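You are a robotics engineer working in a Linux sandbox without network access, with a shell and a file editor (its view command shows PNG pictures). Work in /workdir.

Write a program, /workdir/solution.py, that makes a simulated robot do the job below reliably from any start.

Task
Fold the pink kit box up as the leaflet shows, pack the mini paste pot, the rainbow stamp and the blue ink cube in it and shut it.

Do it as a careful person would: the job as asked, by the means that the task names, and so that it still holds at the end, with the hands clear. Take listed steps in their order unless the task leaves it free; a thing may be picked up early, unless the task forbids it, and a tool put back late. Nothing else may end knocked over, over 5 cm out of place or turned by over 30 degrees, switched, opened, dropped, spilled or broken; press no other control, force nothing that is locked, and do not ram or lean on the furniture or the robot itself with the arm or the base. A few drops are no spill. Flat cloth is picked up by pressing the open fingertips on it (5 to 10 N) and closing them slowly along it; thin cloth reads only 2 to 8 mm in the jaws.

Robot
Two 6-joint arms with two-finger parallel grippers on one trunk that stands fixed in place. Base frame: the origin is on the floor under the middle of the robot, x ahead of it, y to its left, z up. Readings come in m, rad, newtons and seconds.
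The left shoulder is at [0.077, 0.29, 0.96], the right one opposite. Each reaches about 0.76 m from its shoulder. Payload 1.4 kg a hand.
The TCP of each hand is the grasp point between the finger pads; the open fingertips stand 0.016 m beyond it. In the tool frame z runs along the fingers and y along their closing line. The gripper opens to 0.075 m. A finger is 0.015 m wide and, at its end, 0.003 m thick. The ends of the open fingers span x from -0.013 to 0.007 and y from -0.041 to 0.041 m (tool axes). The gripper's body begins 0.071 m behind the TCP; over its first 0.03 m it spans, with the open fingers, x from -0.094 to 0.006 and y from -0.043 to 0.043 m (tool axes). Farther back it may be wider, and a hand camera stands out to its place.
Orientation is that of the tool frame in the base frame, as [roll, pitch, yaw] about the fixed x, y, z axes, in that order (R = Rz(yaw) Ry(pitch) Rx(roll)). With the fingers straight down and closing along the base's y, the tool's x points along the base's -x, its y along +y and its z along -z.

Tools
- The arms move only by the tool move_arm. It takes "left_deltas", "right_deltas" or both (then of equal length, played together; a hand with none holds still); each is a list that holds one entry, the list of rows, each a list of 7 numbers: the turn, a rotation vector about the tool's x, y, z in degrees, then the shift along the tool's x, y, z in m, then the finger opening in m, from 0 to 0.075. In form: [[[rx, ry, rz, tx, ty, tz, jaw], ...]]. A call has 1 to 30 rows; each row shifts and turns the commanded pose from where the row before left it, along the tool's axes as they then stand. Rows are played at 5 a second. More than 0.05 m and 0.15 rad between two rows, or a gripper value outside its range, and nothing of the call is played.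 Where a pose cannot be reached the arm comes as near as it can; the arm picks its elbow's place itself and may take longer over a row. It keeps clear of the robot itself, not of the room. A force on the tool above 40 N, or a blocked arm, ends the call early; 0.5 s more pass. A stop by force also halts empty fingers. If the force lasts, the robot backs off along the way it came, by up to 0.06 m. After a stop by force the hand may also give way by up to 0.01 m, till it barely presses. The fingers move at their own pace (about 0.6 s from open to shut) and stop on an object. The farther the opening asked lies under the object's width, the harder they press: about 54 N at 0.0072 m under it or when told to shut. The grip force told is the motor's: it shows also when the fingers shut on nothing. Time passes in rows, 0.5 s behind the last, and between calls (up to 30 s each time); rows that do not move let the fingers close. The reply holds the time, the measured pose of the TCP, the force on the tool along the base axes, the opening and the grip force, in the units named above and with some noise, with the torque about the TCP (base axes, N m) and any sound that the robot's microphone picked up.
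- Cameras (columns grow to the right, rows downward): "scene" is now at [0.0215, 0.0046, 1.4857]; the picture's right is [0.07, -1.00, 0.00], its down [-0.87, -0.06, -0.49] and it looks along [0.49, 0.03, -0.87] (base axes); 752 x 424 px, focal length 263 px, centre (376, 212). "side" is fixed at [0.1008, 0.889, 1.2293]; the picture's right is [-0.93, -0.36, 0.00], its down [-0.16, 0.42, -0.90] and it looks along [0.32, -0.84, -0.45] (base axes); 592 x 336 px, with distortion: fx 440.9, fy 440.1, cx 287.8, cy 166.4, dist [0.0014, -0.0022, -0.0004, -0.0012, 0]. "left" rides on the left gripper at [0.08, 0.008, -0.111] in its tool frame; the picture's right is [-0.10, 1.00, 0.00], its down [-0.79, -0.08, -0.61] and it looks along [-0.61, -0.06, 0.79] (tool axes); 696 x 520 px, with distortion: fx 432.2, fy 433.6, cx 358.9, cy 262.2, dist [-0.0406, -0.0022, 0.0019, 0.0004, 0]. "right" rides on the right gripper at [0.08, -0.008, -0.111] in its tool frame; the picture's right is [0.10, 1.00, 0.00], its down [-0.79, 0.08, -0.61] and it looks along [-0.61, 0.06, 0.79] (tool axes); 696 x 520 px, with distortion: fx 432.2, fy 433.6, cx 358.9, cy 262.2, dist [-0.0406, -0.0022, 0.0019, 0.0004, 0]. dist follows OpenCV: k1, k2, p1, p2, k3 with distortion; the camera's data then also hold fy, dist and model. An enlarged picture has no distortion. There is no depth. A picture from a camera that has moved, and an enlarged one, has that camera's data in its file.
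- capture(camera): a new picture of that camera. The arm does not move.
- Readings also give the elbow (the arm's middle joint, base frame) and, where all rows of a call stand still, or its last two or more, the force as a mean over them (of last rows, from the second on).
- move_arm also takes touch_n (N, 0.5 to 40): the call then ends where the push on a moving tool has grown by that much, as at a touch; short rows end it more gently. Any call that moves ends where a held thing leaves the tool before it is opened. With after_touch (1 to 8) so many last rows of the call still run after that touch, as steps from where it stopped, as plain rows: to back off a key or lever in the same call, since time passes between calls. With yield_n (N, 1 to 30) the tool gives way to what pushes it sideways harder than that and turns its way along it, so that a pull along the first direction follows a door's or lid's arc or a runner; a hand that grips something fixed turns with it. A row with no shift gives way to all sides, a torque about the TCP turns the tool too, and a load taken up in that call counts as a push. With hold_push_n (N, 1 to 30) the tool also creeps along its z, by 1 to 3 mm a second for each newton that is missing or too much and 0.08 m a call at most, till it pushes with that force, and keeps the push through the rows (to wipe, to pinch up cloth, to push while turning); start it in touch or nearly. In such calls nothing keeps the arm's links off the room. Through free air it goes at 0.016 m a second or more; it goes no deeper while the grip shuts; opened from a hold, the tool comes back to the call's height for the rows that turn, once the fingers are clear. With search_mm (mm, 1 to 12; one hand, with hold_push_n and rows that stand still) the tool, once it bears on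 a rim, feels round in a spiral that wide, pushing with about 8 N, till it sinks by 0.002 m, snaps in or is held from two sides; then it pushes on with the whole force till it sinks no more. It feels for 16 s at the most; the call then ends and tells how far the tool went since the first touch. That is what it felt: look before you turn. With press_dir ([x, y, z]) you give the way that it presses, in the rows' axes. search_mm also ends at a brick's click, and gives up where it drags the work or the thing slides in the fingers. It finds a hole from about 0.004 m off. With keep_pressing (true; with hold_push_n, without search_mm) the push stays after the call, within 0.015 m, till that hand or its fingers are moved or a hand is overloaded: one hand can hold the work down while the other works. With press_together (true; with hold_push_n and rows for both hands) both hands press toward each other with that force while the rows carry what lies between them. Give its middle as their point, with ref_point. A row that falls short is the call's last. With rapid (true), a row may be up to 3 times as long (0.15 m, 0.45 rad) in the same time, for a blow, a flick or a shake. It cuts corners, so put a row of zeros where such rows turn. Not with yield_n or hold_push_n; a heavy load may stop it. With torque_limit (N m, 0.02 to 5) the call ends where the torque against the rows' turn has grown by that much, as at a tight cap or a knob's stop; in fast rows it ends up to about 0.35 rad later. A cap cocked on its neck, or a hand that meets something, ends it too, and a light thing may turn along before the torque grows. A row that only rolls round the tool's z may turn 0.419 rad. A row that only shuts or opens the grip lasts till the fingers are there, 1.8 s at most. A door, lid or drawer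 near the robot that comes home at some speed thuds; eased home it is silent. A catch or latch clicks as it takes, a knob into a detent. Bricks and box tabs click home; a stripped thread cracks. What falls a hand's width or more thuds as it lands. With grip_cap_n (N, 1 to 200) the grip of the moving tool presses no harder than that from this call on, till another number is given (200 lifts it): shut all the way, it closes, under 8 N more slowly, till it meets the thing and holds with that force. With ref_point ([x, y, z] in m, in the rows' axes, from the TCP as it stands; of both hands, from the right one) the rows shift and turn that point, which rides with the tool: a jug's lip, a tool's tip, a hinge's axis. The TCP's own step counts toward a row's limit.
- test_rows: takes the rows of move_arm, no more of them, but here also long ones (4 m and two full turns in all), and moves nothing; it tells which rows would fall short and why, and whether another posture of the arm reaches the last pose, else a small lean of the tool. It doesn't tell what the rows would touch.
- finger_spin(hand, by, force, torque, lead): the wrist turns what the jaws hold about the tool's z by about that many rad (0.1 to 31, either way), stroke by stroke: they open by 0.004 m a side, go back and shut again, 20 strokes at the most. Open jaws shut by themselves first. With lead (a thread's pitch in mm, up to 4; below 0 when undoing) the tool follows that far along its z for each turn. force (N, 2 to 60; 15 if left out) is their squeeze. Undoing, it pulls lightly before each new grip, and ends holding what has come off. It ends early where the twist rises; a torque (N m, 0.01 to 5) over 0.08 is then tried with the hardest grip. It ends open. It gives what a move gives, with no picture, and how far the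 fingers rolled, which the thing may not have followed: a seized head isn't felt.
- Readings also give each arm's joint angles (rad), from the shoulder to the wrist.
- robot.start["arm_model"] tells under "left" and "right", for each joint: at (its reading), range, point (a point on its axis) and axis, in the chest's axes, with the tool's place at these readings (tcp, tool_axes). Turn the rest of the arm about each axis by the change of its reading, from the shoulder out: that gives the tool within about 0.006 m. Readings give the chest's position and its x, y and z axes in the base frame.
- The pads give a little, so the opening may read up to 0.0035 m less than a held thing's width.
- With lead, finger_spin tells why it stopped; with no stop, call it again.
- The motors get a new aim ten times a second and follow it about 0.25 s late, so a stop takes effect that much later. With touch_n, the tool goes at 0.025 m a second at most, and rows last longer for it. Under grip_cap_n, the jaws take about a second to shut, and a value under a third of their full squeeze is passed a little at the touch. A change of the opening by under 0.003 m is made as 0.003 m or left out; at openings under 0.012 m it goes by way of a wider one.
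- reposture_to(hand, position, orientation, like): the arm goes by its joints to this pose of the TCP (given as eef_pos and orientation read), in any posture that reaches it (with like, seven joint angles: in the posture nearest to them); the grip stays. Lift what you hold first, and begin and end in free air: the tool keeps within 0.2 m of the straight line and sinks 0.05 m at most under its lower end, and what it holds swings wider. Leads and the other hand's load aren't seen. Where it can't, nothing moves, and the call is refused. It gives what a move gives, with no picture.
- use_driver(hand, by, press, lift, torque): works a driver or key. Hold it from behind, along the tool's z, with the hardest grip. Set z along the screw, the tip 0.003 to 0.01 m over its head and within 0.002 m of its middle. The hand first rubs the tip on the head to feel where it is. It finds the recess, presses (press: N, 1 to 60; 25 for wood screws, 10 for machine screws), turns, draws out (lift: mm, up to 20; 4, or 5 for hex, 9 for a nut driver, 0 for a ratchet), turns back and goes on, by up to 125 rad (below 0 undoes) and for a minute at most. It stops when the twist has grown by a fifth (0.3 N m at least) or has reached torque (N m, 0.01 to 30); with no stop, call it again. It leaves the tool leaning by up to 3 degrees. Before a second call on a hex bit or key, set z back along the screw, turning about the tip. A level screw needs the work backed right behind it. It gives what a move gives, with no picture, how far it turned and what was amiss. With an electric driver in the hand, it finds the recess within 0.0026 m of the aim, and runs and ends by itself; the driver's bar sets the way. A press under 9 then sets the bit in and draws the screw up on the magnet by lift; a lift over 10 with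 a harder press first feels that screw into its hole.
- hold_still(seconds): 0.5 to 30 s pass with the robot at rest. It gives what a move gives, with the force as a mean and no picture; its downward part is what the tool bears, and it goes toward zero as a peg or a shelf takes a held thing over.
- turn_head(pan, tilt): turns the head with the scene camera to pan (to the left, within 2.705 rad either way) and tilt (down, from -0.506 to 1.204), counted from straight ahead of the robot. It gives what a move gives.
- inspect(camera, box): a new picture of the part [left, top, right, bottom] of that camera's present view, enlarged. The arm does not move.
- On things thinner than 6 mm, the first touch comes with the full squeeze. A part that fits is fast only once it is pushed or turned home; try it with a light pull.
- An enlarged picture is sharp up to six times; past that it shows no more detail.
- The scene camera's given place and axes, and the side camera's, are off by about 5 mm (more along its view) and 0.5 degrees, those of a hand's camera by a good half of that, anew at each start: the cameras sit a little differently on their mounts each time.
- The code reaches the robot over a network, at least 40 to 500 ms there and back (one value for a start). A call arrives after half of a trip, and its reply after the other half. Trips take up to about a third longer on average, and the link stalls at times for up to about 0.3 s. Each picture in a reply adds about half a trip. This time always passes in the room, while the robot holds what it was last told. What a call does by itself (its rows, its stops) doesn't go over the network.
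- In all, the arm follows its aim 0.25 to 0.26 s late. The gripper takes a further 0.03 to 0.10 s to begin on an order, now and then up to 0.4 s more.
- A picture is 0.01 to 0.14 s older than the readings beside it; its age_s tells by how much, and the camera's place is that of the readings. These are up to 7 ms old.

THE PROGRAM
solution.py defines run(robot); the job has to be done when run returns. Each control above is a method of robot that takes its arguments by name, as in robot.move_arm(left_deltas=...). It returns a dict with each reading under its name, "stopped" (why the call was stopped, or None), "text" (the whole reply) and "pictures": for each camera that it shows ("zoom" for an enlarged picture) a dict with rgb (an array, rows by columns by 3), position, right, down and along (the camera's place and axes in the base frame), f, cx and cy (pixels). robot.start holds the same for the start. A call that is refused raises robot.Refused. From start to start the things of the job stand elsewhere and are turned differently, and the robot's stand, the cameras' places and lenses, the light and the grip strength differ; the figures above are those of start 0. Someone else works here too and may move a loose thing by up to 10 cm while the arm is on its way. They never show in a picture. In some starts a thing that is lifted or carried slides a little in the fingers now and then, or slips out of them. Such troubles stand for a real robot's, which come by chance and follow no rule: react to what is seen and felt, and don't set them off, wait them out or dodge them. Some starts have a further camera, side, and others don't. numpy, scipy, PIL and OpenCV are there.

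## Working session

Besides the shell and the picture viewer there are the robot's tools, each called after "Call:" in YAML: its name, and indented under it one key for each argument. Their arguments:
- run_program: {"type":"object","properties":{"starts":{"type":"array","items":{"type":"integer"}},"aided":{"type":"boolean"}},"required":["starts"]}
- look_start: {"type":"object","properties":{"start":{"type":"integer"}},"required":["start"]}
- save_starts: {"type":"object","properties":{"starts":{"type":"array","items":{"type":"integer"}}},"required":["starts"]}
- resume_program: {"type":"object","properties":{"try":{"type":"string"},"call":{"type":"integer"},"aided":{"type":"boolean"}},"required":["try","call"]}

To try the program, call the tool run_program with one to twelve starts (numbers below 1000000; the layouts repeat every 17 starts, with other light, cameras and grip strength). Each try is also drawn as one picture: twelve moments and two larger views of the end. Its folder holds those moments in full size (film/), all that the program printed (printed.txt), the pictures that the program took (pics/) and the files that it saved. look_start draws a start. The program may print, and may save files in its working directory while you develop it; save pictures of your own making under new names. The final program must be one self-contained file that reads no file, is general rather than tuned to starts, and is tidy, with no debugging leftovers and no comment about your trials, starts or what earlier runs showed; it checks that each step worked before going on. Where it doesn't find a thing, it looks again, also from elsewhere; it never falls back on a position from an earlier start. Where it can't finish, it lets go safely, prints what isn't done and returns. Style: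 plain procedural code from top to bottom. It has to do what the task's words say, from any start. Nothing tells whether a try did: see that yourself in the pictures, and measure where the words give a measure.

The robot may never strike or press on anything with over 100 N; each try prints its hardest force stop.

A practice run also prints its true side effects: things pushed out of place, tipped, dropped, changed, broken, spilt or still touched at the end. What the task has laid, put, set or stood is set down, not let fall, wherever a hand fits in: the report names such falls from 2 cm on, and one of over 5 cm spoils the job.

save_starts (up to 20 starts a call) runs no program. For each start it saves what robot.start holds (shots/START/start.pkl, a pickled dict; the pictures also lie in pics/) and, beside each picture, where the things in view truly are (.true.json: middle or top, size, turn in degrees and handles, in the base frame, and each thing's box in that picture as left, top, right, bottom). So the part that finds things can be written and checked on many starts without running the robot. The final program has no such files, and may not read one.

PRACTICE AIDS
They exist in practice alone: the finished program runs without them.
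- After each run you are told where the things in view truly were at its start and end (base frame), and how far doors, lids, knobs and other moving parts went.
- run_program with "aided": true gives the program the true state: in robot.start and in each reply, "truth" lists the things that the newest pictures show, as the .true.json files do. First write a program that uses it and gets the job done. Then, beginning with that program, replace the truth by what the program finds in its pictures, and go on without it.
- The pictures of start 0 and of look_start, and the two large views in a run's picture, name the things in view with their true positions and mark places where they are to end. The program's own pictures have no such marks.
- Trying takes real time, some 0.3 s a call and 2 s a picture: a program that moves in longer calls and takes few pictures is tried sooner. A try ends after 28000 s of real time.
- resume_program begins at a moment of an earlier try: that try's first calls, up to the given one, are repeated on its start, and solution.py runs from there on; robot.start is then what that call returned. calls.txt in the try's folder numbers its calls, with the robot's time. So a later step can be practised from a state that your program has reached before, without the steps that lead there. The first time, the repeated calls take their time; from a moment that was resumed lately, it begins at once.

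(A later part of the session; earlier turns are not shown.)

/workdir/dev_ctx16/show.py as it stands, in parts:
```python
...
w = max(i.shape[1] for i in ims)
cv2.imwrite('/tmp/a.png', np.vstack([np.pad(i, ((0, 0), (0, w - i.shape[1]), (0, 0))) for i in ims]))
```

Call:
run_program:
  starts: [3090,3091,3092,3093,3094,3095,3096]
  aided: false

```text
start 3090: the program ran to its end; ended at 1265 s after 695 calls; force stops 0; side effects: none; picture: runs/087_start3090/film.png
truly, at the start (base frame, m): pink kit box middle [0.353, 0.19, 0.739], turned 44.0 degrees; mini paste pot middle [0.584, -0.044, 0.752], turned -1.0 degrees; pink kit box inside top [0.352, 0.191, 0.74], turned 44.0 degrees; rainbow stamp middle [0.49, -0.004, 0.749], turned 138.0 degrees; blue ink cube middle [0.39, -0.069, 0.748], turned -17.0 degrees; black project board middle [0.349, 0.202, 0.734], turned -46.0 degrees; pink kit box left side middle [0.276, 0.116, 0.739], turned to -0.0 degrees (shut 90.0, open 0.0); pink kit box back wall middle [0.276, 0.27, 0.739], turned to -0.0 degrees (shut 90.0, open 0.0); pink kit box right side middle [0.43, 0.264, 0.739], turned to -0.0 degrees (shut 90.0, open 0.0); pink kit box front wall middle [0.43, 0.11, 0.739], turned to -0.0 degrees (shut 90.0, open 0.0); pink kit box wall top middle [0.449, 0.09, 0.739], turned to -0.0 degrees (shut 90.0, open 0.0); pink kit box left back ear middle [0.2, 0.195, 0.739], turned to 0.0 degrees (shut 90.0, open 0.0); pink kit box right back ear middle [0.354, 0.343, 0.739], turned to 0.0 degrees (shut 90.0, open 0.0); pink kit box left front ear middle [0.353, 0.036, 0.739], turned to -0.0 degrees (shut 90.0, open 0.0); pink kit box right front ear middle [0.507, 0.184, 0.739], turned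 to -0.0 degrees (shut 90.0, open 0.0); pink kit box inner wall middle [0.469, 0.07, 0.739], turned to -0.0 degrees (shut 90.0, open 0.0)
truly, at the end (base frame, m): pink kit box middle [0.382, 0.03, 0.739], turned 5.0 degrees; mini paste pot middle [0.415, 0.001, 0.754], turned -40.0 degrees; pink kit box inside top [0.382, 0.031, 0.74], turned 5.0 degrees; rainbow stamp middle [0.348, -0.002, 0.751], turned -176.0 degrees; blue ink cube middle [0.351, 0.063, 0.75], turned 95.0 degrees; pink kit box wall top middle [0.389, -0.052, 0.791], turned to 86.3 degrees (shut 90.0, open 0.0); pink kit box left front ear middle [0.338, -0.056, 0.764], turned to 89.6 degrees (shut 90.0, open 0.0); pink kit box front wall middle [0.389, -0.055, 0.765], turned to 89.5 degrees (shut 90.0, open 0.0); pink kit box inner wall middle [0.389, -0.049, 0.766], turned to 92.9 degrees (shut 90.0, open 0.0); pink kit box lid flap middle [0.388, -0.046, 0.763], turned to 85.9 degrees (shut 90.0, open 0.0); shut purple tin middle [0.085, 0.622, 0.74], turned -33.0 degrees; black project board middle [0.349, 0.201, 0.734], turned -46.0 degrees; pink kit box right front ear middle [0.441, -0.048, 0.765], turned to 89.6 degrees (shut 90.0, open 0.0); shut green tin middle [0.164, 0.694, 0.74], turned -40.0 degrees; pink kit box left side middle [0.302, 0.023, 0.765], turned to 90.7 degrees (shut 90.0, open 0.0); pink kit box left lid wing middle [0.306, 0.026, 0.767], turned to 92.7 degrees (shut 90.0, open 0.0)
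truly, parts that move: pink kit box left side turns from 90 (shut) to 0 (open) degrees: -0 at the start, -0 to 143.4 on the way, 90.7 at the end; pink kit box back wall turns from 90 (shut) to 0 (open) degrees: -0 at the start, -0.4 to 90.5 on the way, 90.5 at the end; pink kit box right side turns from 90 (shut) to 0 (open) degrees: -0 at the start, -0 to 144.1 on the way, 89.5 at the end; pink kit box front wall turns from 90 (shut) to 0 (open) degrees: -0 at the start, -0 to 90.8 on the way, 89.5 at the end; pink kit box wall top turns from 90 (shut) to 0 (open) degrees: -0 at the start, -0 to 99.4 on the way, 86.3 at the end; pink kit box left back ear turns from 90 (shut) to 0 (open) degrees: 0 at the start, -6.5 to 151.2 on the way, 90 at the end; pink kit box right back ear turns from 90 (shut) to 0 (open) degrees: 0 at the start, -7.5 to 172 on the way, 95.8 at the end; pink kit box left front ear turns from 90 (shut) to 0 (open) degrees: -0 at the start, -6.4 to 160 on the way, 89.6 at the end

start 3091: the program ran to its end; ended at 1320 s after 643 calls; force stops 0; side effects: none; picture: runs/087_start3091/film.png
truly, at the start (base frame, m): pink kit box middle [0.305, 0.149, 0.739], turned 47.0 degrees; mini paste pot middle [0.38, -0.117, 0.752], turned 37.0 degrees; pink kit box inside top [0.304, 0.15, 0.74], turned 47.0 degrees; rainbow stamp middle [0.571, -0.079, 0.749], turned -131.0 degrees; blue ink cube middle [0.611, 0.099, 0.746], turned 66.0 degrees; pink kit box right side middle [0.378, 0.228, 0.739], turned to -0.0 degrees (shut 90.0, open 0.0); black project board middle [0.3, 0.161, 0.734], turned -43.0 degrees; pink kit box front wall middle [0.386, 0.074, 0.739], turned to -0.0 degrees (shut 90.0, open 0.0);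 pink kit box right front ear middle [0.459, 0.151, 0.739], turned to -0.0 degrees (shut 90.0, open 0.0); pink kit box wall top middle [0.407, 0.054, 0.739], turned to -0.0 degrees (shut 90.0, open 0.0); pink kit box inner wall middle [0.427, 0.035, 0.739], turned to 0.0 degrees (shut 90.0, open 0.0); pink kit box back wall middle [0.224, 0.225, 0.739], turned to -0.0 degrees (shut 90.0, open 0.0); pink kit box right back ear middle [0.298, 0.303, 0.739], turned to 0.0 degrees (shut 90.0, open 0.0); pink kit box left side middle [0.232, 0.071, 0.739], turned to -0.0 degrees (shut 90.0, open 0.0); pink kit box left front ear middle [0.313, -0.005, 0.739], turned to -0.0 degrees (shut 90.0, open 0.0); pink kit box lid middle [0.146, 0.298, 0.739], turned to 0.0 degrees (shut 90.0, open 0.0)
truly, at the end (base frame, m): pink kit box middle [0.385, 0.026, 0.739], turned 5.0 degrees; mini paste pot middle [0.342, 0.055, 0.754], turned -95.0 degrees; pink kit box inside top [0.385, 0.027, 0.74], turned 5.0 degrees; rainbow stamp middle [0.415, 0.062, 0.751], turned -176.0 degrees; blue ink cube middle [0.356, -0.005, 0.75], turned 93.0 degrees; pink kit box wall top middle [0.391, -0.057, 0.791], turned to 85.0 degrees (shut 90.0, open 0.0); pink kit box left front ear middle [0.34, -0.061, 0.765], turned to 89.6 degrees (shut 90.0, open 0.0); pink kit box front wall middle [0.392, -0.059, 0.765], turned to 89.5 degrees (shut 90.0, open 0.0); pink kit box inner wall middle [0.391, -0.054, 0.766], turned to 94.1 degrees (shut 90.0, open 0.0); pink kit box lid flap middle [0.391, -0.051, 0.763], turned to 86.2 degrees (shut 90.0, open 0.0); box leaflet middle [0.55, 0.417, 0.863], turned -54.0 degrees; pink kit box right front ear middle [0.443, -0.052, 0.765], turned to 89.6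 degrees (shut 90.0, open 0.0); black project board middle [0.3, 0.161, 0.734], turned -43.0 degrees; pink kit box left side middle [0.304, 0.019, 0.765], turned to 90.4 degrees (shut 90.0, open 0.0); pink kit box left lid wing middle [0.308, 0.021, 0.767], turned to 92.5 degrees (shut 90.0, open 0.0); shut purple tin middle [0.014, 0.622, 0.74], turned -33.0 degrees
truly, parts that move: pink kit box right side turns from 90 (shut) to 0 (open) degrees: -0 at the start, -0 to 143.4 on the way, 89.5 at the end; pink kit box front wall turns from 90 (shut) to 0 (open) degrees: -0 at the start, -0 to 90.7 on the way, 89.5 at the end; pink kit box right front ear turns from 90 (shut) to 0 (open) degrees: -0 at the start, -6.4 to 148.2 on the way, 89.6 at the end; pink kit box wall top turns from 90 (shut) to 0 (open) degrees: -0 at the start, -0 to 94.7 on the way, 85 at the end; pink kit box inner wall turns from 90 (shut) to 0 (open) degrees: 0 at the start, 0 to 107.2 on the way, 94.1 at the end; pink kit box back wall turns from 90 (shut) to 0 (open) degrees: -0 at the start, -14.1 to 90.5 on the way, 87.7 at the end; pink kit box right back ear turns from 90 (shut) to 0 (open) degrees: 0 at the start, -6.5 to 172 on the way, 96.7 at the end; pink kit box left side turns from 90 (shut) to 0 (open) degrees: -0 at the start, -0 to 143.8 on the way, 90.4 at the end

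start 3092: the program ran to its end; ended at 1287 s after 678 calls; force stops 0; side effects: none; picture: runs/087_start3092/film.png
truly, at the start (base frame, m): pink kit box middle [0.423, 0.161, 0.739], turned -2.0 degrees; mini paste pot middle [0.526, -0.204, 0.752], turned -79.0 degrees; pink kit box inside top [0.423, 0.162, 0.74], turned -2.0 degrees; rainbow stamp middle [0.582, -0.141, 0.747], turned 49.0 degrees; blue ink cube middle [0.287, -0.193, 0.748], turned -24.0 degrees; pink kit box left front ear middle [0.311, 0.054, 0.739], turned to -0.0 degrees (shut 90.0, open 0.0); pink kit box left side middle [0.316, 0.166, 0.739], turned to -0.0 degrees (shut 90.0, open 0.0); pink kit box front wall middle [0.418, 0.05, 0.739], turned to -0.0 degrees (shut 90.0, open 0.0); pink kit box wall top middle [0.417, 0.022, 0.739], turned to -0.0 degrees (shut 90.0, open 0.0); black project board middle [0.428, 0.172, 0.734], turned -92.0 degrees; pink kit box inner wall middle [0.415, -0.006, 0.739], turned to -0.0 degrees (shut 90.0, open 0.0); pink kit box left back ear middle [0.321, 0.275, 0.739], turned to 0.0 degrees (shut 90.0, open 0.0); pink kit box back wall middle [0.427, 0.272, 0.739], turned to -0.0 degrees (shut 90.0, open 0.0); pink kit box right front ear middle [0.525, 0.045, 0.739], turned to -0.0 degrees (shut 90.0, open 0.0); pink kit box right side middle [0.53, 0.156, 0.739], turned to -0.0 degrees (shut 90.0, open 0.0); pink kit box right back ear middle [0.534, 0.266, 0.739], turned to 0.0 degrees (shut 90.0, open 0.0)
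truly, at the end (base frame, m): pink kit box middle [0.382, 0.031, 0.739], turned 5.0 degrees; mini paste pot middle [0.416, 0.002, 0.754], turned 155.0 degrees; pink kit box inside top [0.382, 0.032, 0.74], turned 5.0 degrees; rainbow stamp middle [0.341, 0.064, 0.751], turned 5.0 degrees; pink kit box wall top middle [0.389, -0.052, 0.791], turned to 86.2 degrees (shut 90.0, open 0.0); pink kit box left front ear middle [0.337, -0.056, 0.765], turned to 89.6 degrees (shut 90.0, open 0.0); pink kit box front wall middle [0.389, -0.054, 0.765], turned to 89.5 degrees (shut 90.0, open 0.0); pink kit box inner wall middle [0.389, -0.049, 0.766], turned to 93.0 degrees (shut 90.0, open 0.0); pink kit box lid flap middle [0.388, -0.046, 0.763], turned to 86.0 degrees (shut 90.0, open 0.0); pink kit box right front ear middle [0.441, -0.047, 0.765], turned to 89.6 degrees (shut 90.0, open 0.0); red ribbon reel middle [0.55, -0.37, 0.739], turned -90.0 degrees; pink kit box left side middle [0.301, 0.023, 0.765], turned to 89.5 degrees (shut 90.0, open 0.0); pink kit box left lid wing middle [0.305, 0.026, 0.767], turned to 92.8 degrees (shut 90.0, open 0.0); pink kit box lid middle [0.381, 0.036, 0.788], turned to 94.0 degrees (shut 90.0, open 0.0); pink kit box left back ear middle [0.321, 0.108, 0.765], turned to 89.5 degrees (shut 90.0, open 0.0); black project board middle [0.428, 0.172, 0.734], turned -92.0 degrees
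truly, parts that move: pink kit box left front ear turns from 90 (shut) to 0 (open) degrees: -0 at the start, -6.6 to 161.5 on the way, 89.6 at the end; pink kit box left side turns from 90 (shut) to 0 (open) degrees: -0 at the start, -0 to 143.8 on the way, 89.5 at the end; pink kit box front wall turns from 90 (shut) to 0 (open) degrees: -0 at the start, -0 to 90.8 on the way, 89.5 at the end; pink kit box wall top turns from 90 (shut) to 0 (open) degrees: -0 at the start, -0 to 96 on the way, 86.2 at the end; pink kit box inner wall turns from 90 (shut) to 0 (open) degrees: -0 at the start, -0 to 104.3 on the way, 93 at the end; pink kit box left back ear turns from 90 (shut) to 0 (open) degrees: 0 at the start, -7.1 to 151.2 on the way, 89.5 at the end; pink kit box back wall turns from 90 (shut) to 0 (open) degrees: -0 at the start, -3.7 to 90.5 on the way, 90.5 at the end; pink kit box right front ear turns from 90 (shut) to 0 (open) degrees: -0 at the start, -6.7 to 148.1 on the way, 89.6 at the end
Trouble: stopped in row 22 (right hand): the held thing left the tool; the commanded pose is now the measured one
Trouble: the mini paste pot has slipped out of the fingers

start 3093: the program ran to its end; ended at 1335 s after 654 calls; force stops 0; side effects: none; picture: runs/087_start3093/film.png
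truly, at the start (base frame, m): pink kit box middle [0.348, 0.092, 0.739], turned 44.0 degrees; mini paste pot middle [0.38, -0.145, 0.752], turned 137.0 degrees; pink kit box inside top [0.347, 0.093, 0.74], turned 44.0 degrees; rainbow stamp middle [0.579, 0.051, 0.749], turned 80.0 degrees; blue ink cube middle [0.633, -0.044, 0.748], turned -134.0 degrees; pink kit box back wall middle [0.271, 0.172, 0.739], turned to -0.0 degrees (shut 90.0, open 0.0); pink kit box right back ear middle [0.349, 0.246, 0.739], turned to 0.0 degrees (shut 90.0, open 0.0); black project board middle [0.344, 0.104, 0.734], turned -46.0 degrees; pink kit box lid middle [0.197, 0.25, 0.739], turned to 0.0 degrees (shut 90.0, open 0.0); pink kit box left back ear middle [0.195, 0.098, 0.739], turned to 0.0 degrees (shut 90.0, open 0.0); pink kit box right side middle [0.425, 0.166, 0.739], turned to -0.0 degrees (shut 90.0, open 0.0); pink kit box right lid wing middle [0.265, 0.32, 0.739], turned to 0.0 degrees (shut 90.0, open 0.0); pink kit box left side middle [0.27, 0.018, 0.739], turned to -0.0 degrees (shut 90.0, open 0.0); pink kit box left lid wing middle [0.124, 0.184, 0.739], turned to 0.0 degrees (shut 90.0, open 0.0); pink kit box front wall middle [0.424, 0.012, 0.739], turned to -0.0 degrees (shut 90.0, open 0.0); pink kit box lid flap middle [0.126, 0.324, 0.739], turned to 0.0 degrees (shut 90.0, open 0.0)
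truly, at the end (base frame, m): pink kit box middle [0.378, 0.033, 0.739], turned 4.0 degrees; mini paste pot middle [0.347, 0.0, 0.754], turned -83.0 degrees; pink kit box inside top [0.378, 0.035, 0.74], turned 4.0 degrees; rainbow stamp middle [0.408, 0.007, 0.751], turned 79.0 degrees; blue ink cube middle [0.413, 0.073, 0.75], turned -177.0 degrees; shut purple tin middle [0.085, 0.552, 0.74], turned -33.0 degrees; shut green tin middle [0.164, 0.624, 0.74], turned -40.0 degrees; pink kit box wall top middle [0.385, -0.049, 0.791], turned to 82.5 degrees (shut 90.0, open 0.0); pink kit box left front ear middle [0.333, -0.053, 0.765], turned to 89.6 degrees (shut 90.0, open 0.0); pink kit box front wall middle [0.385, -0.051, 0.765], turned to 89.5 degrees (shut 90.0, open 0.0); pink kit box inner wall middle [0.384, -0.046, 0.766], turned to 96.7 degrees (shut 90.0, open 0.0); pink kit box lid flap middle [0.384, -0.043, 0.763], turned to 86.0 degrees (shut 90.0, open 0.0); shut orange tin middle [0.082, 0.636, 0.74], turned -65.0 degrees; pink kit box right front ear middle [0.436, -0.045, 0.765], turned to 89.6 degrees (shut 90.0, open 0.0); pink kit box left side middle [0.297, 0.027, 0.765], turned to 89.5 degrees (shut 90.0, open 0.0); pink kit box left lid wing middle [0.301, 0.029, 0.767], turned to 92.2 degrees (shut 90.0, open 0.0)
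truly, parts that move: pink kit box back wall turns from 90 (shut) to 0 (open) degrees: -0 at the start, -5.2 to 90.7 on the way, 90.6 at the end; pink kit box right back ear turns from 90 (shut) to 0 (open) degrees: 0 at the start, -7.2 to 155.7 on the way, 90 at the end; pink kit box lid turns from 90 (shut) to 0 (open) degrees: 0 at the start, -2.8 to 93.9 on the way, 93.9 at the end; pink kit box left back ear turns from 90 (shut) to 0 (open) degrees: 0 at the start, -6.4 to 155.6 on the way, 90 at the end; pink kit box right side turns from 90 (shut) to 0 (open) degrees: -0 at the start, -0 to 143.9 on the way, 89.5 at the end; pink kit box right lid wing turns from 90 (shut) to 0 (open) degrees: 0 at the start, 0 to 161.3 on the way, 93.2 at the end; pink kit box left side turns from 90 (shut) to 0 (open) degrees: -0 at the start, -0 to 143.1 on the way, 89.5 at the end; pink kit box left lid wing turns from 90 (shut) to 0 (open) degrees: 0 at the start, -0.2 to 162.4 on the way, 92.2 at the end

start 3094: the program ran to its end; ended at 1183 s after 637 calls; force stops 0; side effects: none; picture: runs/087_start3094/film.png
truly, at the start (base frame, m): pink kit box middle [0.322, 0.087, 0.739], turned 34.0 degrees; mini paste pot middle [0.407, -0.169, 0.749], turned -32.0 degrees; pink kit box inside top [0.321, 0.088, 0.74], turned 34.0 degrees; rainbow stamp middle [0.496, -0.224, 0.749], turned 139.0 degrees; blue ink cube middle [0.641, 0.037, 0.748], turned -88.0 degrees; black project board middle [0.367, 0.105, 0.734], turned -44.0 degrees; pink kit box back wall middle [0.261, 0.18, 0.739], turned to -0.0 degrees (shut 90.0, open 0.0); pink kit box right side middle [0.411, 0.146, 0.739], turned to -0.0 degrees (shut 90.0, open 0.0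); pink kit box left side middle [0.232, 0.028, 0.739], turned to -0.0 degrees (shut 90.0, open 0.0); pink kit box front wall middle [0.383, -0.005, 0.739], turned to -0.0 degrees (shut 90.0, open 0.0); pink kit box right back ear middle [0.35, 0.238, 0.739], turned to 0.0 degrees (shut 90.0, open 0.0); pink kit box wall top middle [0.399, -0.029, 0.739], turned to 0.0 degrees (shut 90.0, open 0.0); pink kit box left back ear middle [0.172, 0.12, 0.739], turned to 0.0 degrees (shut 90.0, open 0.0); pink kit box right front ear middle [0.472, 0.053, 0.739], turned to -0.0 degrees (shut 90.0, open 0.0); pink kit box left front ear middle [0.294, -0.065, 0.739], turned to -0.0 degrees (shut 90.0, open 0.0); pink kit box inner wall middle [0.414, -0.052, 0.739], turned to 0.0 degrees (shut 90.0, open 0.0)
truly, at the end (base frame, m): pink kit box middle [0.383, 0.028, 0.739], turned 6.0 degrees; mini paste pot middle [0.352, -0.003, 0.754], turned -162.0 degrees; pink kit box inside top [0.383, 0.03, 0.74], turned 6.0 degrees; rainbow stamp middle [0.343, 0.06, 0.751], turned -174.0 degrees; blue ink cube middle [0.413, 0.066, 0.75], turned -85.0 degrees; shut purple tin middle [0.085, 0.552, 0.74], turned -33.0 degrees; shut green tin middle [0.164, 0.624, 0.74], turned -40.0 degrees; pink kit box wall top middle [0.391, -0.054, 0.791], turned to 87.4 degrees (shut 90.0, open 0.0); pink kit box left front ear middle [0.339, -0.059, 0.765], turned to 89.6 degrees (shut 90.0, open 0.0); pink kit box front wall middle [0.391, -0.056, 0.765], turned to 89.5 degrees (shut 90.0, open 0.0); pink kit box inner wall middle [0.391, -0.051, 0.766], turned to 91.8 degrees (shut 90.0, open 0.0); pink kit box lid flap middle [0.39, -0.048, 0.763], turned to 86.1 degrees (shut 90.0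, open 0.0); shut orange tin middle [0.082, 0.636, 0.74], turned -65.0 degrees; pink kit box right front ear middle [0.443, -0.049, 0.765], turned to 89.6 degrees (shut 90.0, open 0.0); pink kit box left side middle [0.302, 0.02, 0.765], turned to 89.5 degrees (shut 90.0, open 0.0); pink kit box left lid wing middle [0.306, 0.023, 0.767], turned to 92.3 degrees (shut 90.0, open 0.0)
truly, parts that move: pink kit box back wall turns from 90 (shut) to 0 (open) degrees: -0 at the start, -12.4 to 90.5 on the way, 90.5 at the end; pink kit box right side turns from 90 (shut) to 0 (open) degrees: -0 at the start, -0 to 143.9 on the way, 89.5 at the end; pink kit box left side turns from 90 (shut) to 0 (open) degrees: -0 at the start, -0 to 143.7 on the way, 89.5 at the end; pink kit box front wall turns from 90 (shut) to 0 (open) degrees: -0 at the start, -0 to 90.7 on the way, 89.5 at the end; pink kit box right back ear turns from 90 (shut) to 0 (open) degrees: 0 at the start, -7.1 to 172 on the way, 94.9 at the end; pink kit box wall top turns from 90 (shut) to 0 (open) degrees: 0 at the start, 0 to 99.6 on the way, 87.4 at the end; pink kit box left back ear turns from 90 (shut) to 0 (open) degrees: 0 at the start, -7 to 153.8 on the way, 90 at the end; pink kit box right front ear turns from 90 (shut) to 0 (open) degrees: -0 at the start, -6.6 to 147.4 on the way, 89.6 at the end

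start 3095: the program ran to its end; ended at 1350 s after 688 calls; force stops 0; side effects: none; picture: runs/087_start3095/film.png
truly, at the start (base frame, m): pink kit box middle [0.367, 0.16, 0.739], turned -1.0 degrees; mini paste pot middle [0.436, -0.162, 0.752], turned 92.0 degrees; pink kit box inside top [0.367, 0.161, 0.74], turned -1.0 degrees; rainbow stamp middle [0.365, -0.167, 0.749], turned -100.0 degrees; blue ink cube middle [0.226, -0.164, 0.748], turned -133.0 degrees; pink kit box front wall middle [0.366, 0.049, 0.739], turned to -0.0 degrees (shut 90.0, open 0.0); pink kit box left front ear middle [0.259, 0.049, 0.739], turned to -0.0 degrees (shut 90.0, open 0.0); pink kit box left side middle [0.26, 0.161, 0.739], turned to -0.0 degrees (shut 90.0, open 0.0); pink kit box wall top middle [0.366, 0.021, 0.739], turned to -0.0 degrees (shut 90.0, open 0.0); black project board middle [0.373, 0.171, 0.734], turned -91.0 degrees; pink kit box inner wall middle [0.366, -0.007, 0.739], turned to -0.0 degrees (shut 90.0, open 0.0); pink kit box right front ear middle [0.473, 0.047, 0.739], turned to -0.0 degrees (shut 90.0, open 0.0); pink kit box right side middle [0.475, 0.158, 0.739], turned to -0.0 degrees (shut 90.0, open 0.0); pink kit box back wall middle [0.369, 0.27, 0.739], turned to -0.0 degrees (shut 90.0, open 0.0); pink kit box left back ear middle [0.262, 0.271, 0.739], turned to 0.0 degrees (shut 90.0, open 0.0); pink kit box right back ear middle [0.475, 0.268, 0.739], turned to 0.0 degrees (shut 90.0, open 0.0)
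truly, at the end (base frame, m): pink kit box middle [0.381, 0.029, 0.739], turned 5.0 degrees; mini paste pot middle [0.346, -0.004, 0.754], turned 98.0 degrees; pink kit box inside top [0.381, 0.03, 0.74], turned 5.0 degrees; rainbow stamp middle [0.343, 0.059, 0.751], turned -175.0 degrees; blue ink cube middle [0.413, 0.002, 0.75], turned -41.0 degrees; pink kit box wall top middle [0.388, -0.053, 0.791], turned to 86.9 degrees (shut 90.0, open 0.0); pink kit box left front ear middle [0.336, -0.057, 0.765], turned to 89.6 degrees (shut 90.0, open 0.0); pink kit box front wall middle [0.388, -0.055, 0.765], turned to 89.5 degrees (shut 90.0, open 0.0); pink kit box inner wall middle [0.388, -0.05, 0.766], turned to 92.3 degrees (shut 90.0, open 0.0); red ribbon reel middle [0.5, -0.37, 0.739], turned -90.0 degrees; pink kit box lid flap middle [0.388, -0.047, 0.763], turned to 86.4 degrees (shut 90.0, open 0.0); pink kit box right front ear middle [0.44, -0.049, 0.765], turned to 89.6 degrees (shut 90.0, open 0.0); pink kit box left side middle [0.3, 0.022, 0.765], turned to 89.6 degrees (shut 90.0, open 0.0); pink kit box left lid wing middle [0.305, 0.025, 0.767], turned to 93.0 degrees (shut 90.0, open 0.0); pink kit box lid middle [0.381, 0.034, 0.788], turned to 93.6 degrees (shut 90.0, open 0.0); black project board middle [0.373, 0.171, 0.734], turned -91.0 degrees
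truly, parts that move: pink kit box front wall turns from 90 (shut) to 0 (open) degrees: -0 at the start, -0.1 to 90.7 on the way, 89.5 at the end; pink kit box left front ear turns from 90 (shut) to 0 (open) degrees: -0 at the start, -7 to 159.2 on the way, 89.6 at the end; pink kit box left side turns from 90 (shut) to 0 (open) degrees: -0 at the start, -3.6 to 144 on the way, 89.6 at the end; pink kit box wall top turns from 90 (shut) to 0 (open) degrees: -0 at the start, -0 to 96.4 on the way, 86.9 at the end; pink kit box inner wall turns from 90 (shut) to 0 (open) degrees: -0 at the start, -0 to 104.3 on the way, 92.3 at the end; pink kit box right front ear turns from 90 (shut) to 0 (open) degrees: -0 at the start, -6.9 to 148.1 on the way, 89.6 at the end; pink kit box right side turns from 90 (shut) to 0 (open) degrees: -0 at the start, -0 to 144 on the way, 89.5 at the end; pink kit box back wall turns from 90 (shut) to 0 (open) degrees: -0 at the start, -3.2 to 90.6 on the way, 90.6 at the end

start 3096: the program ran to its end; ended at 1426 s after 688 calls; force stops 0; side effects: none; picture: runs/087_start3096/film.png
truly, at the start (base frame, m): pink kit box middle [0.35, 0.104, 0.739], turned 47.0 degrees; mini paste pot middle [0.586, 0.061, 0.752], turned -40.0 degrees; pink kit box inside top [0.349, 0.105, 0.74], turned 47.0 degrees; rainbow stamp middle [0.41, -0.118, 0.749], turned 60.0 degrees; blue ink cube middle [0.599, -0.055, 0.748], turned 25.0 degrees; pink kit box left front ear middle [0.359, -0.05, 0.739], turned to -0.0 degrees (shut 90.0, open 0.0); pink kit box left side middle [0.277, 0.025, 0.739], turned to -0.0 degrees (shut 90.0, open 0.0); black project board middle [0.345, 0.115, 0.734], turned -43.0 degrees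; pink kit box back wall middle [0.268, 0.179, 0.739], turned to -0.0 degrees (shut 90.0, open 0.0); pink kit box left back ear middle [0.196, 0.1, 0.739], turned to 0.0 degrees (shut 90.0, open 0.0); pink kit box right side middle [0.422, 0.183, 0.739], turned to -0.0 degrees (shut 90.0, open 0.0); pink kit box front wall middle [0.431, 0.029, 0.739], turned to -0.0 degrees (shut 90.0, open 0.0); pink kit box wall top middle [0.452, 0.01, 0.739], turned to -0.0 degrees (shut 90.0, open 0.0); pink kit box right back ear middle [0.341, 0.257, 0.739], turned to 0.0 degrees (shut 90.0, open 0.0); pink kit box inner wall middle [0.472, -0.009, 0.739], turned to -0.0 degrees (shut 90.0, open 0.0); pink kit box lid middle [0.19, 0.251, 0.739], turned to 0.0 degrees (shut 90.0, open 0.0)
truly, at the end (base frame, m): pink kit box middle [0.393, -0.001, 0.739], turned 22.0 degrees; mini paste pot middle [0.433, -0.012, 0.754], turned 25.0 degrees; pink kit box inside top [0.392, 0.0, 0.74], turned 22.0 degrees; blue ink cube middle [0.41, 0.05, 0.75], turned 112.0 degrees; pink kit box left front ear middle [0.376, -0.097, 0.765], turned to 89.6 degrees (shut 90.0, open 0.0); pink kit box wall top middle [0.424, -0.077, 0.791], turned to 86.9 degrees (shut 90.0, open 0.0); shut purple tin middle [0.085, 0.552, 0.74], turned -33.0 degrees; shut green tin middle [0.164, 0.624, 0.74], turned -40.0 degrees; pink kit box front wall middle [0.425, -0.079, 0.765], turned to 89.5 degrees (shut 90.0, open 0.0); pink kit box inner wall middle [0.423, -0.074, 0.766], turned to 92.3 degrees (shut 90.0, open 0.0); pink kit box lid flap middle [0.422, -0.072, 0.763], turned to 86.4 degrees (shut 90.0, open 0.0); pink kit box left side middle [0.318, -0.031, 0.765], turned to 89.7 degrees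 (shut 90.0, open 0.0); pink kit box left lid wing middle [0.322, -0.028, 0.767], turned to 93.6 degrees (shut 90.0, open 0.0); shut orange tin middle [0.082, 0.636, 0.74], turned -65.0 degrees; pink kit box right front ear middle [0.472, -0.057, 0.765], turned to 89.6 degrees (shut 90.0, open 0.0); pink kit box lid middle [0.391, 0.004, 0.788], turned to 93.6 degrees (shut 90.0, open 0.0)
truly, parts that move: pink kit box left front ear turns from 90 (shut) to 0 (open) degrees: -0 at the start, -7.6 to 152.3 on the way, 89.6 at the end; pink kit box left side turns from 90 (shut) to 0 (open) degrees: -0 at the start, -0 to 144.3 on the way, 89.7 at the end; pink kit box back wall turns from 90 (shut) to 0 (open) degrees: -0 at the start, -3 to 90.5 on the way, 90.5 at the end; pink kit box left back ear turns from 90 (shut) to 0 (open) degrees: 0 at the start, -8 to 151.4 on the way, 90 at the end; pink kit box right side turns from 90 (shut) to 0 (open) degrees: -0 at the start, -0 to 144.3 on the way, 89.5 at the end; pink kit box front wall turns from 90 (shut) to 0 (open) degrees: -0 at the start, -0 to 90.7 on the way, 89.5 at the end; pink kit box wall top turns from 90 (shut) to 0 (open) degrees: -0 at the start, -0 to 99.3 on the way, 86.9 at the end; pink kit box right back ear turns from 90 (shut) to 0 (open) degrees: 0 at the start, -7.9 to 172 on the way, 99.8 at the end
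```

```bash
cd /workdir; python3 - <<'E'
import glob,cv2,numpy as np
def tile(f,t):
    i=cv2.imread(f); s=min(330/i.shape[1],200/i.shape[0]); i=cv2.resize(i,None,fx=s,fy=s,interpolation=cv2.INTER_AREA); o=np.zeros((200,330,3),np.uint8); o[:i.shape[0],:i.shape[1]]=i[:200,:330]
    cv2.putText(o,t,(3,14),0,0.5,(0,255,255),1); return o
T=[]
for r in sorted(glob.glob('runs/087_*')):
    z=sorted(glob.glob(r+'/pics/*_zoom.png')); T+=[tile(z[-6],r[-4:]+' packed'),tile(z[-1],r[-4:]+' end')]
z=sorted(glob.glob('runs/087_start3092/pics/*_zoom.png'))
T+=[tile(f,'3092 '+f.split('/')[-1][:3]) for f in z[-14:-8]]
cv2.imwrite('/tmp/a.png',np.vstack([np.hstack(T[i:i+4]) for i in range(0,20,4)]))
E
cmp solution.py keep/final_v4.py && echo "solution.py is the tested build"; cat runs/08[67]_*/printed.txt | sort | uniq -c
```

```text
solution.py is the tested build
      1 Trouble: stopped in row 22 (right hand): the held thing left the tool; the commanded pose is now the measured one
      1 Trouble: the flap lies 20 mm from where it was expected
      2 Trouble: the inner wall has not rolled over
      1 Trouble: the left hand cannot reach so far
      1 Trouble: the mini paste pot has slipped out of the fingers
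      1 Trouble: the right side lies 13 mm from where it was expected
```

View /tmp/a.png

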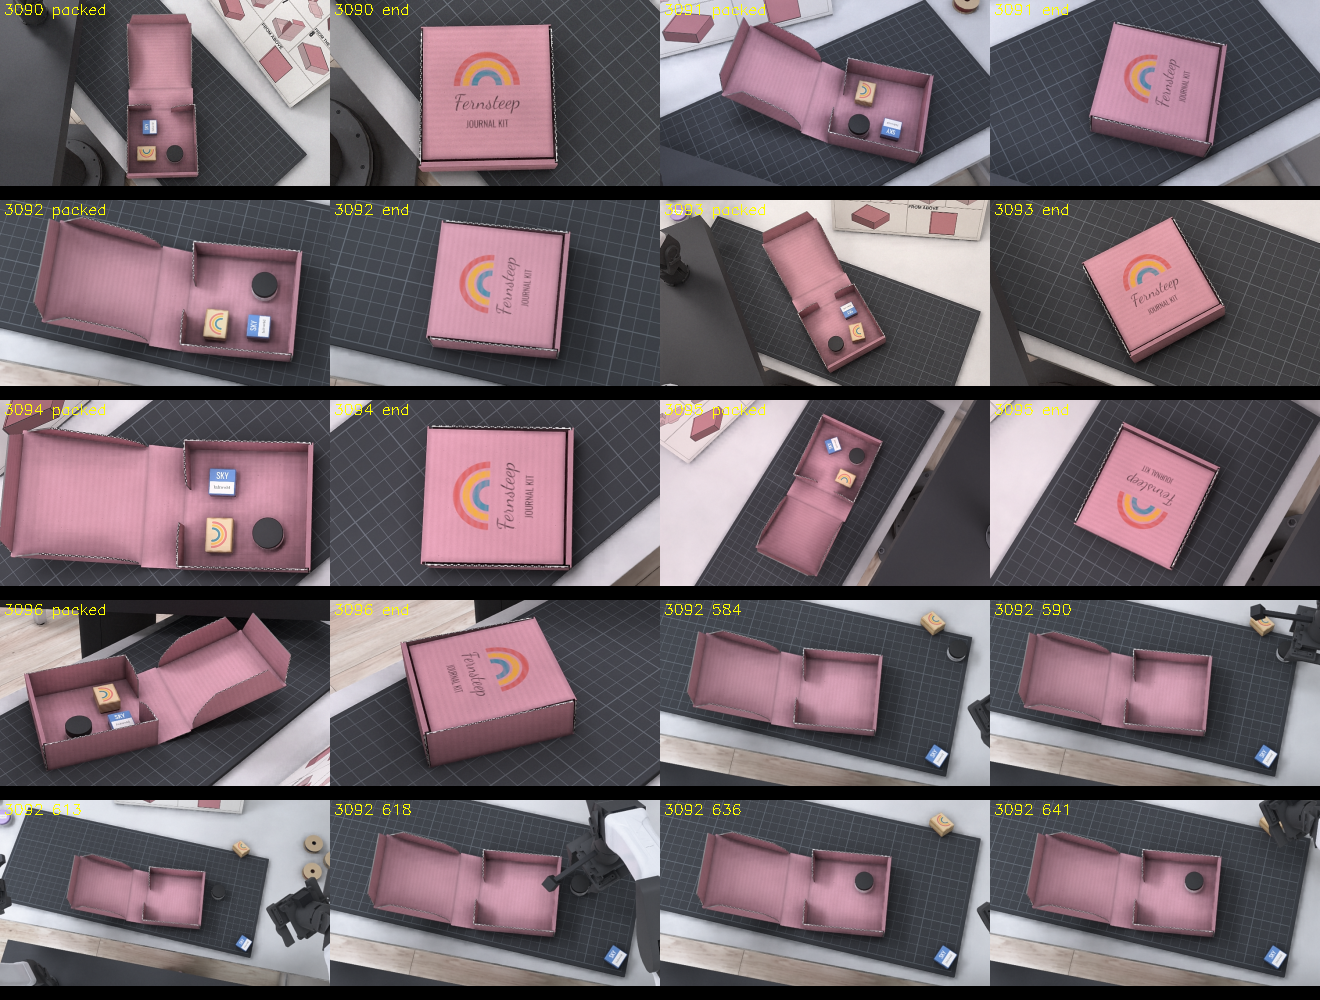

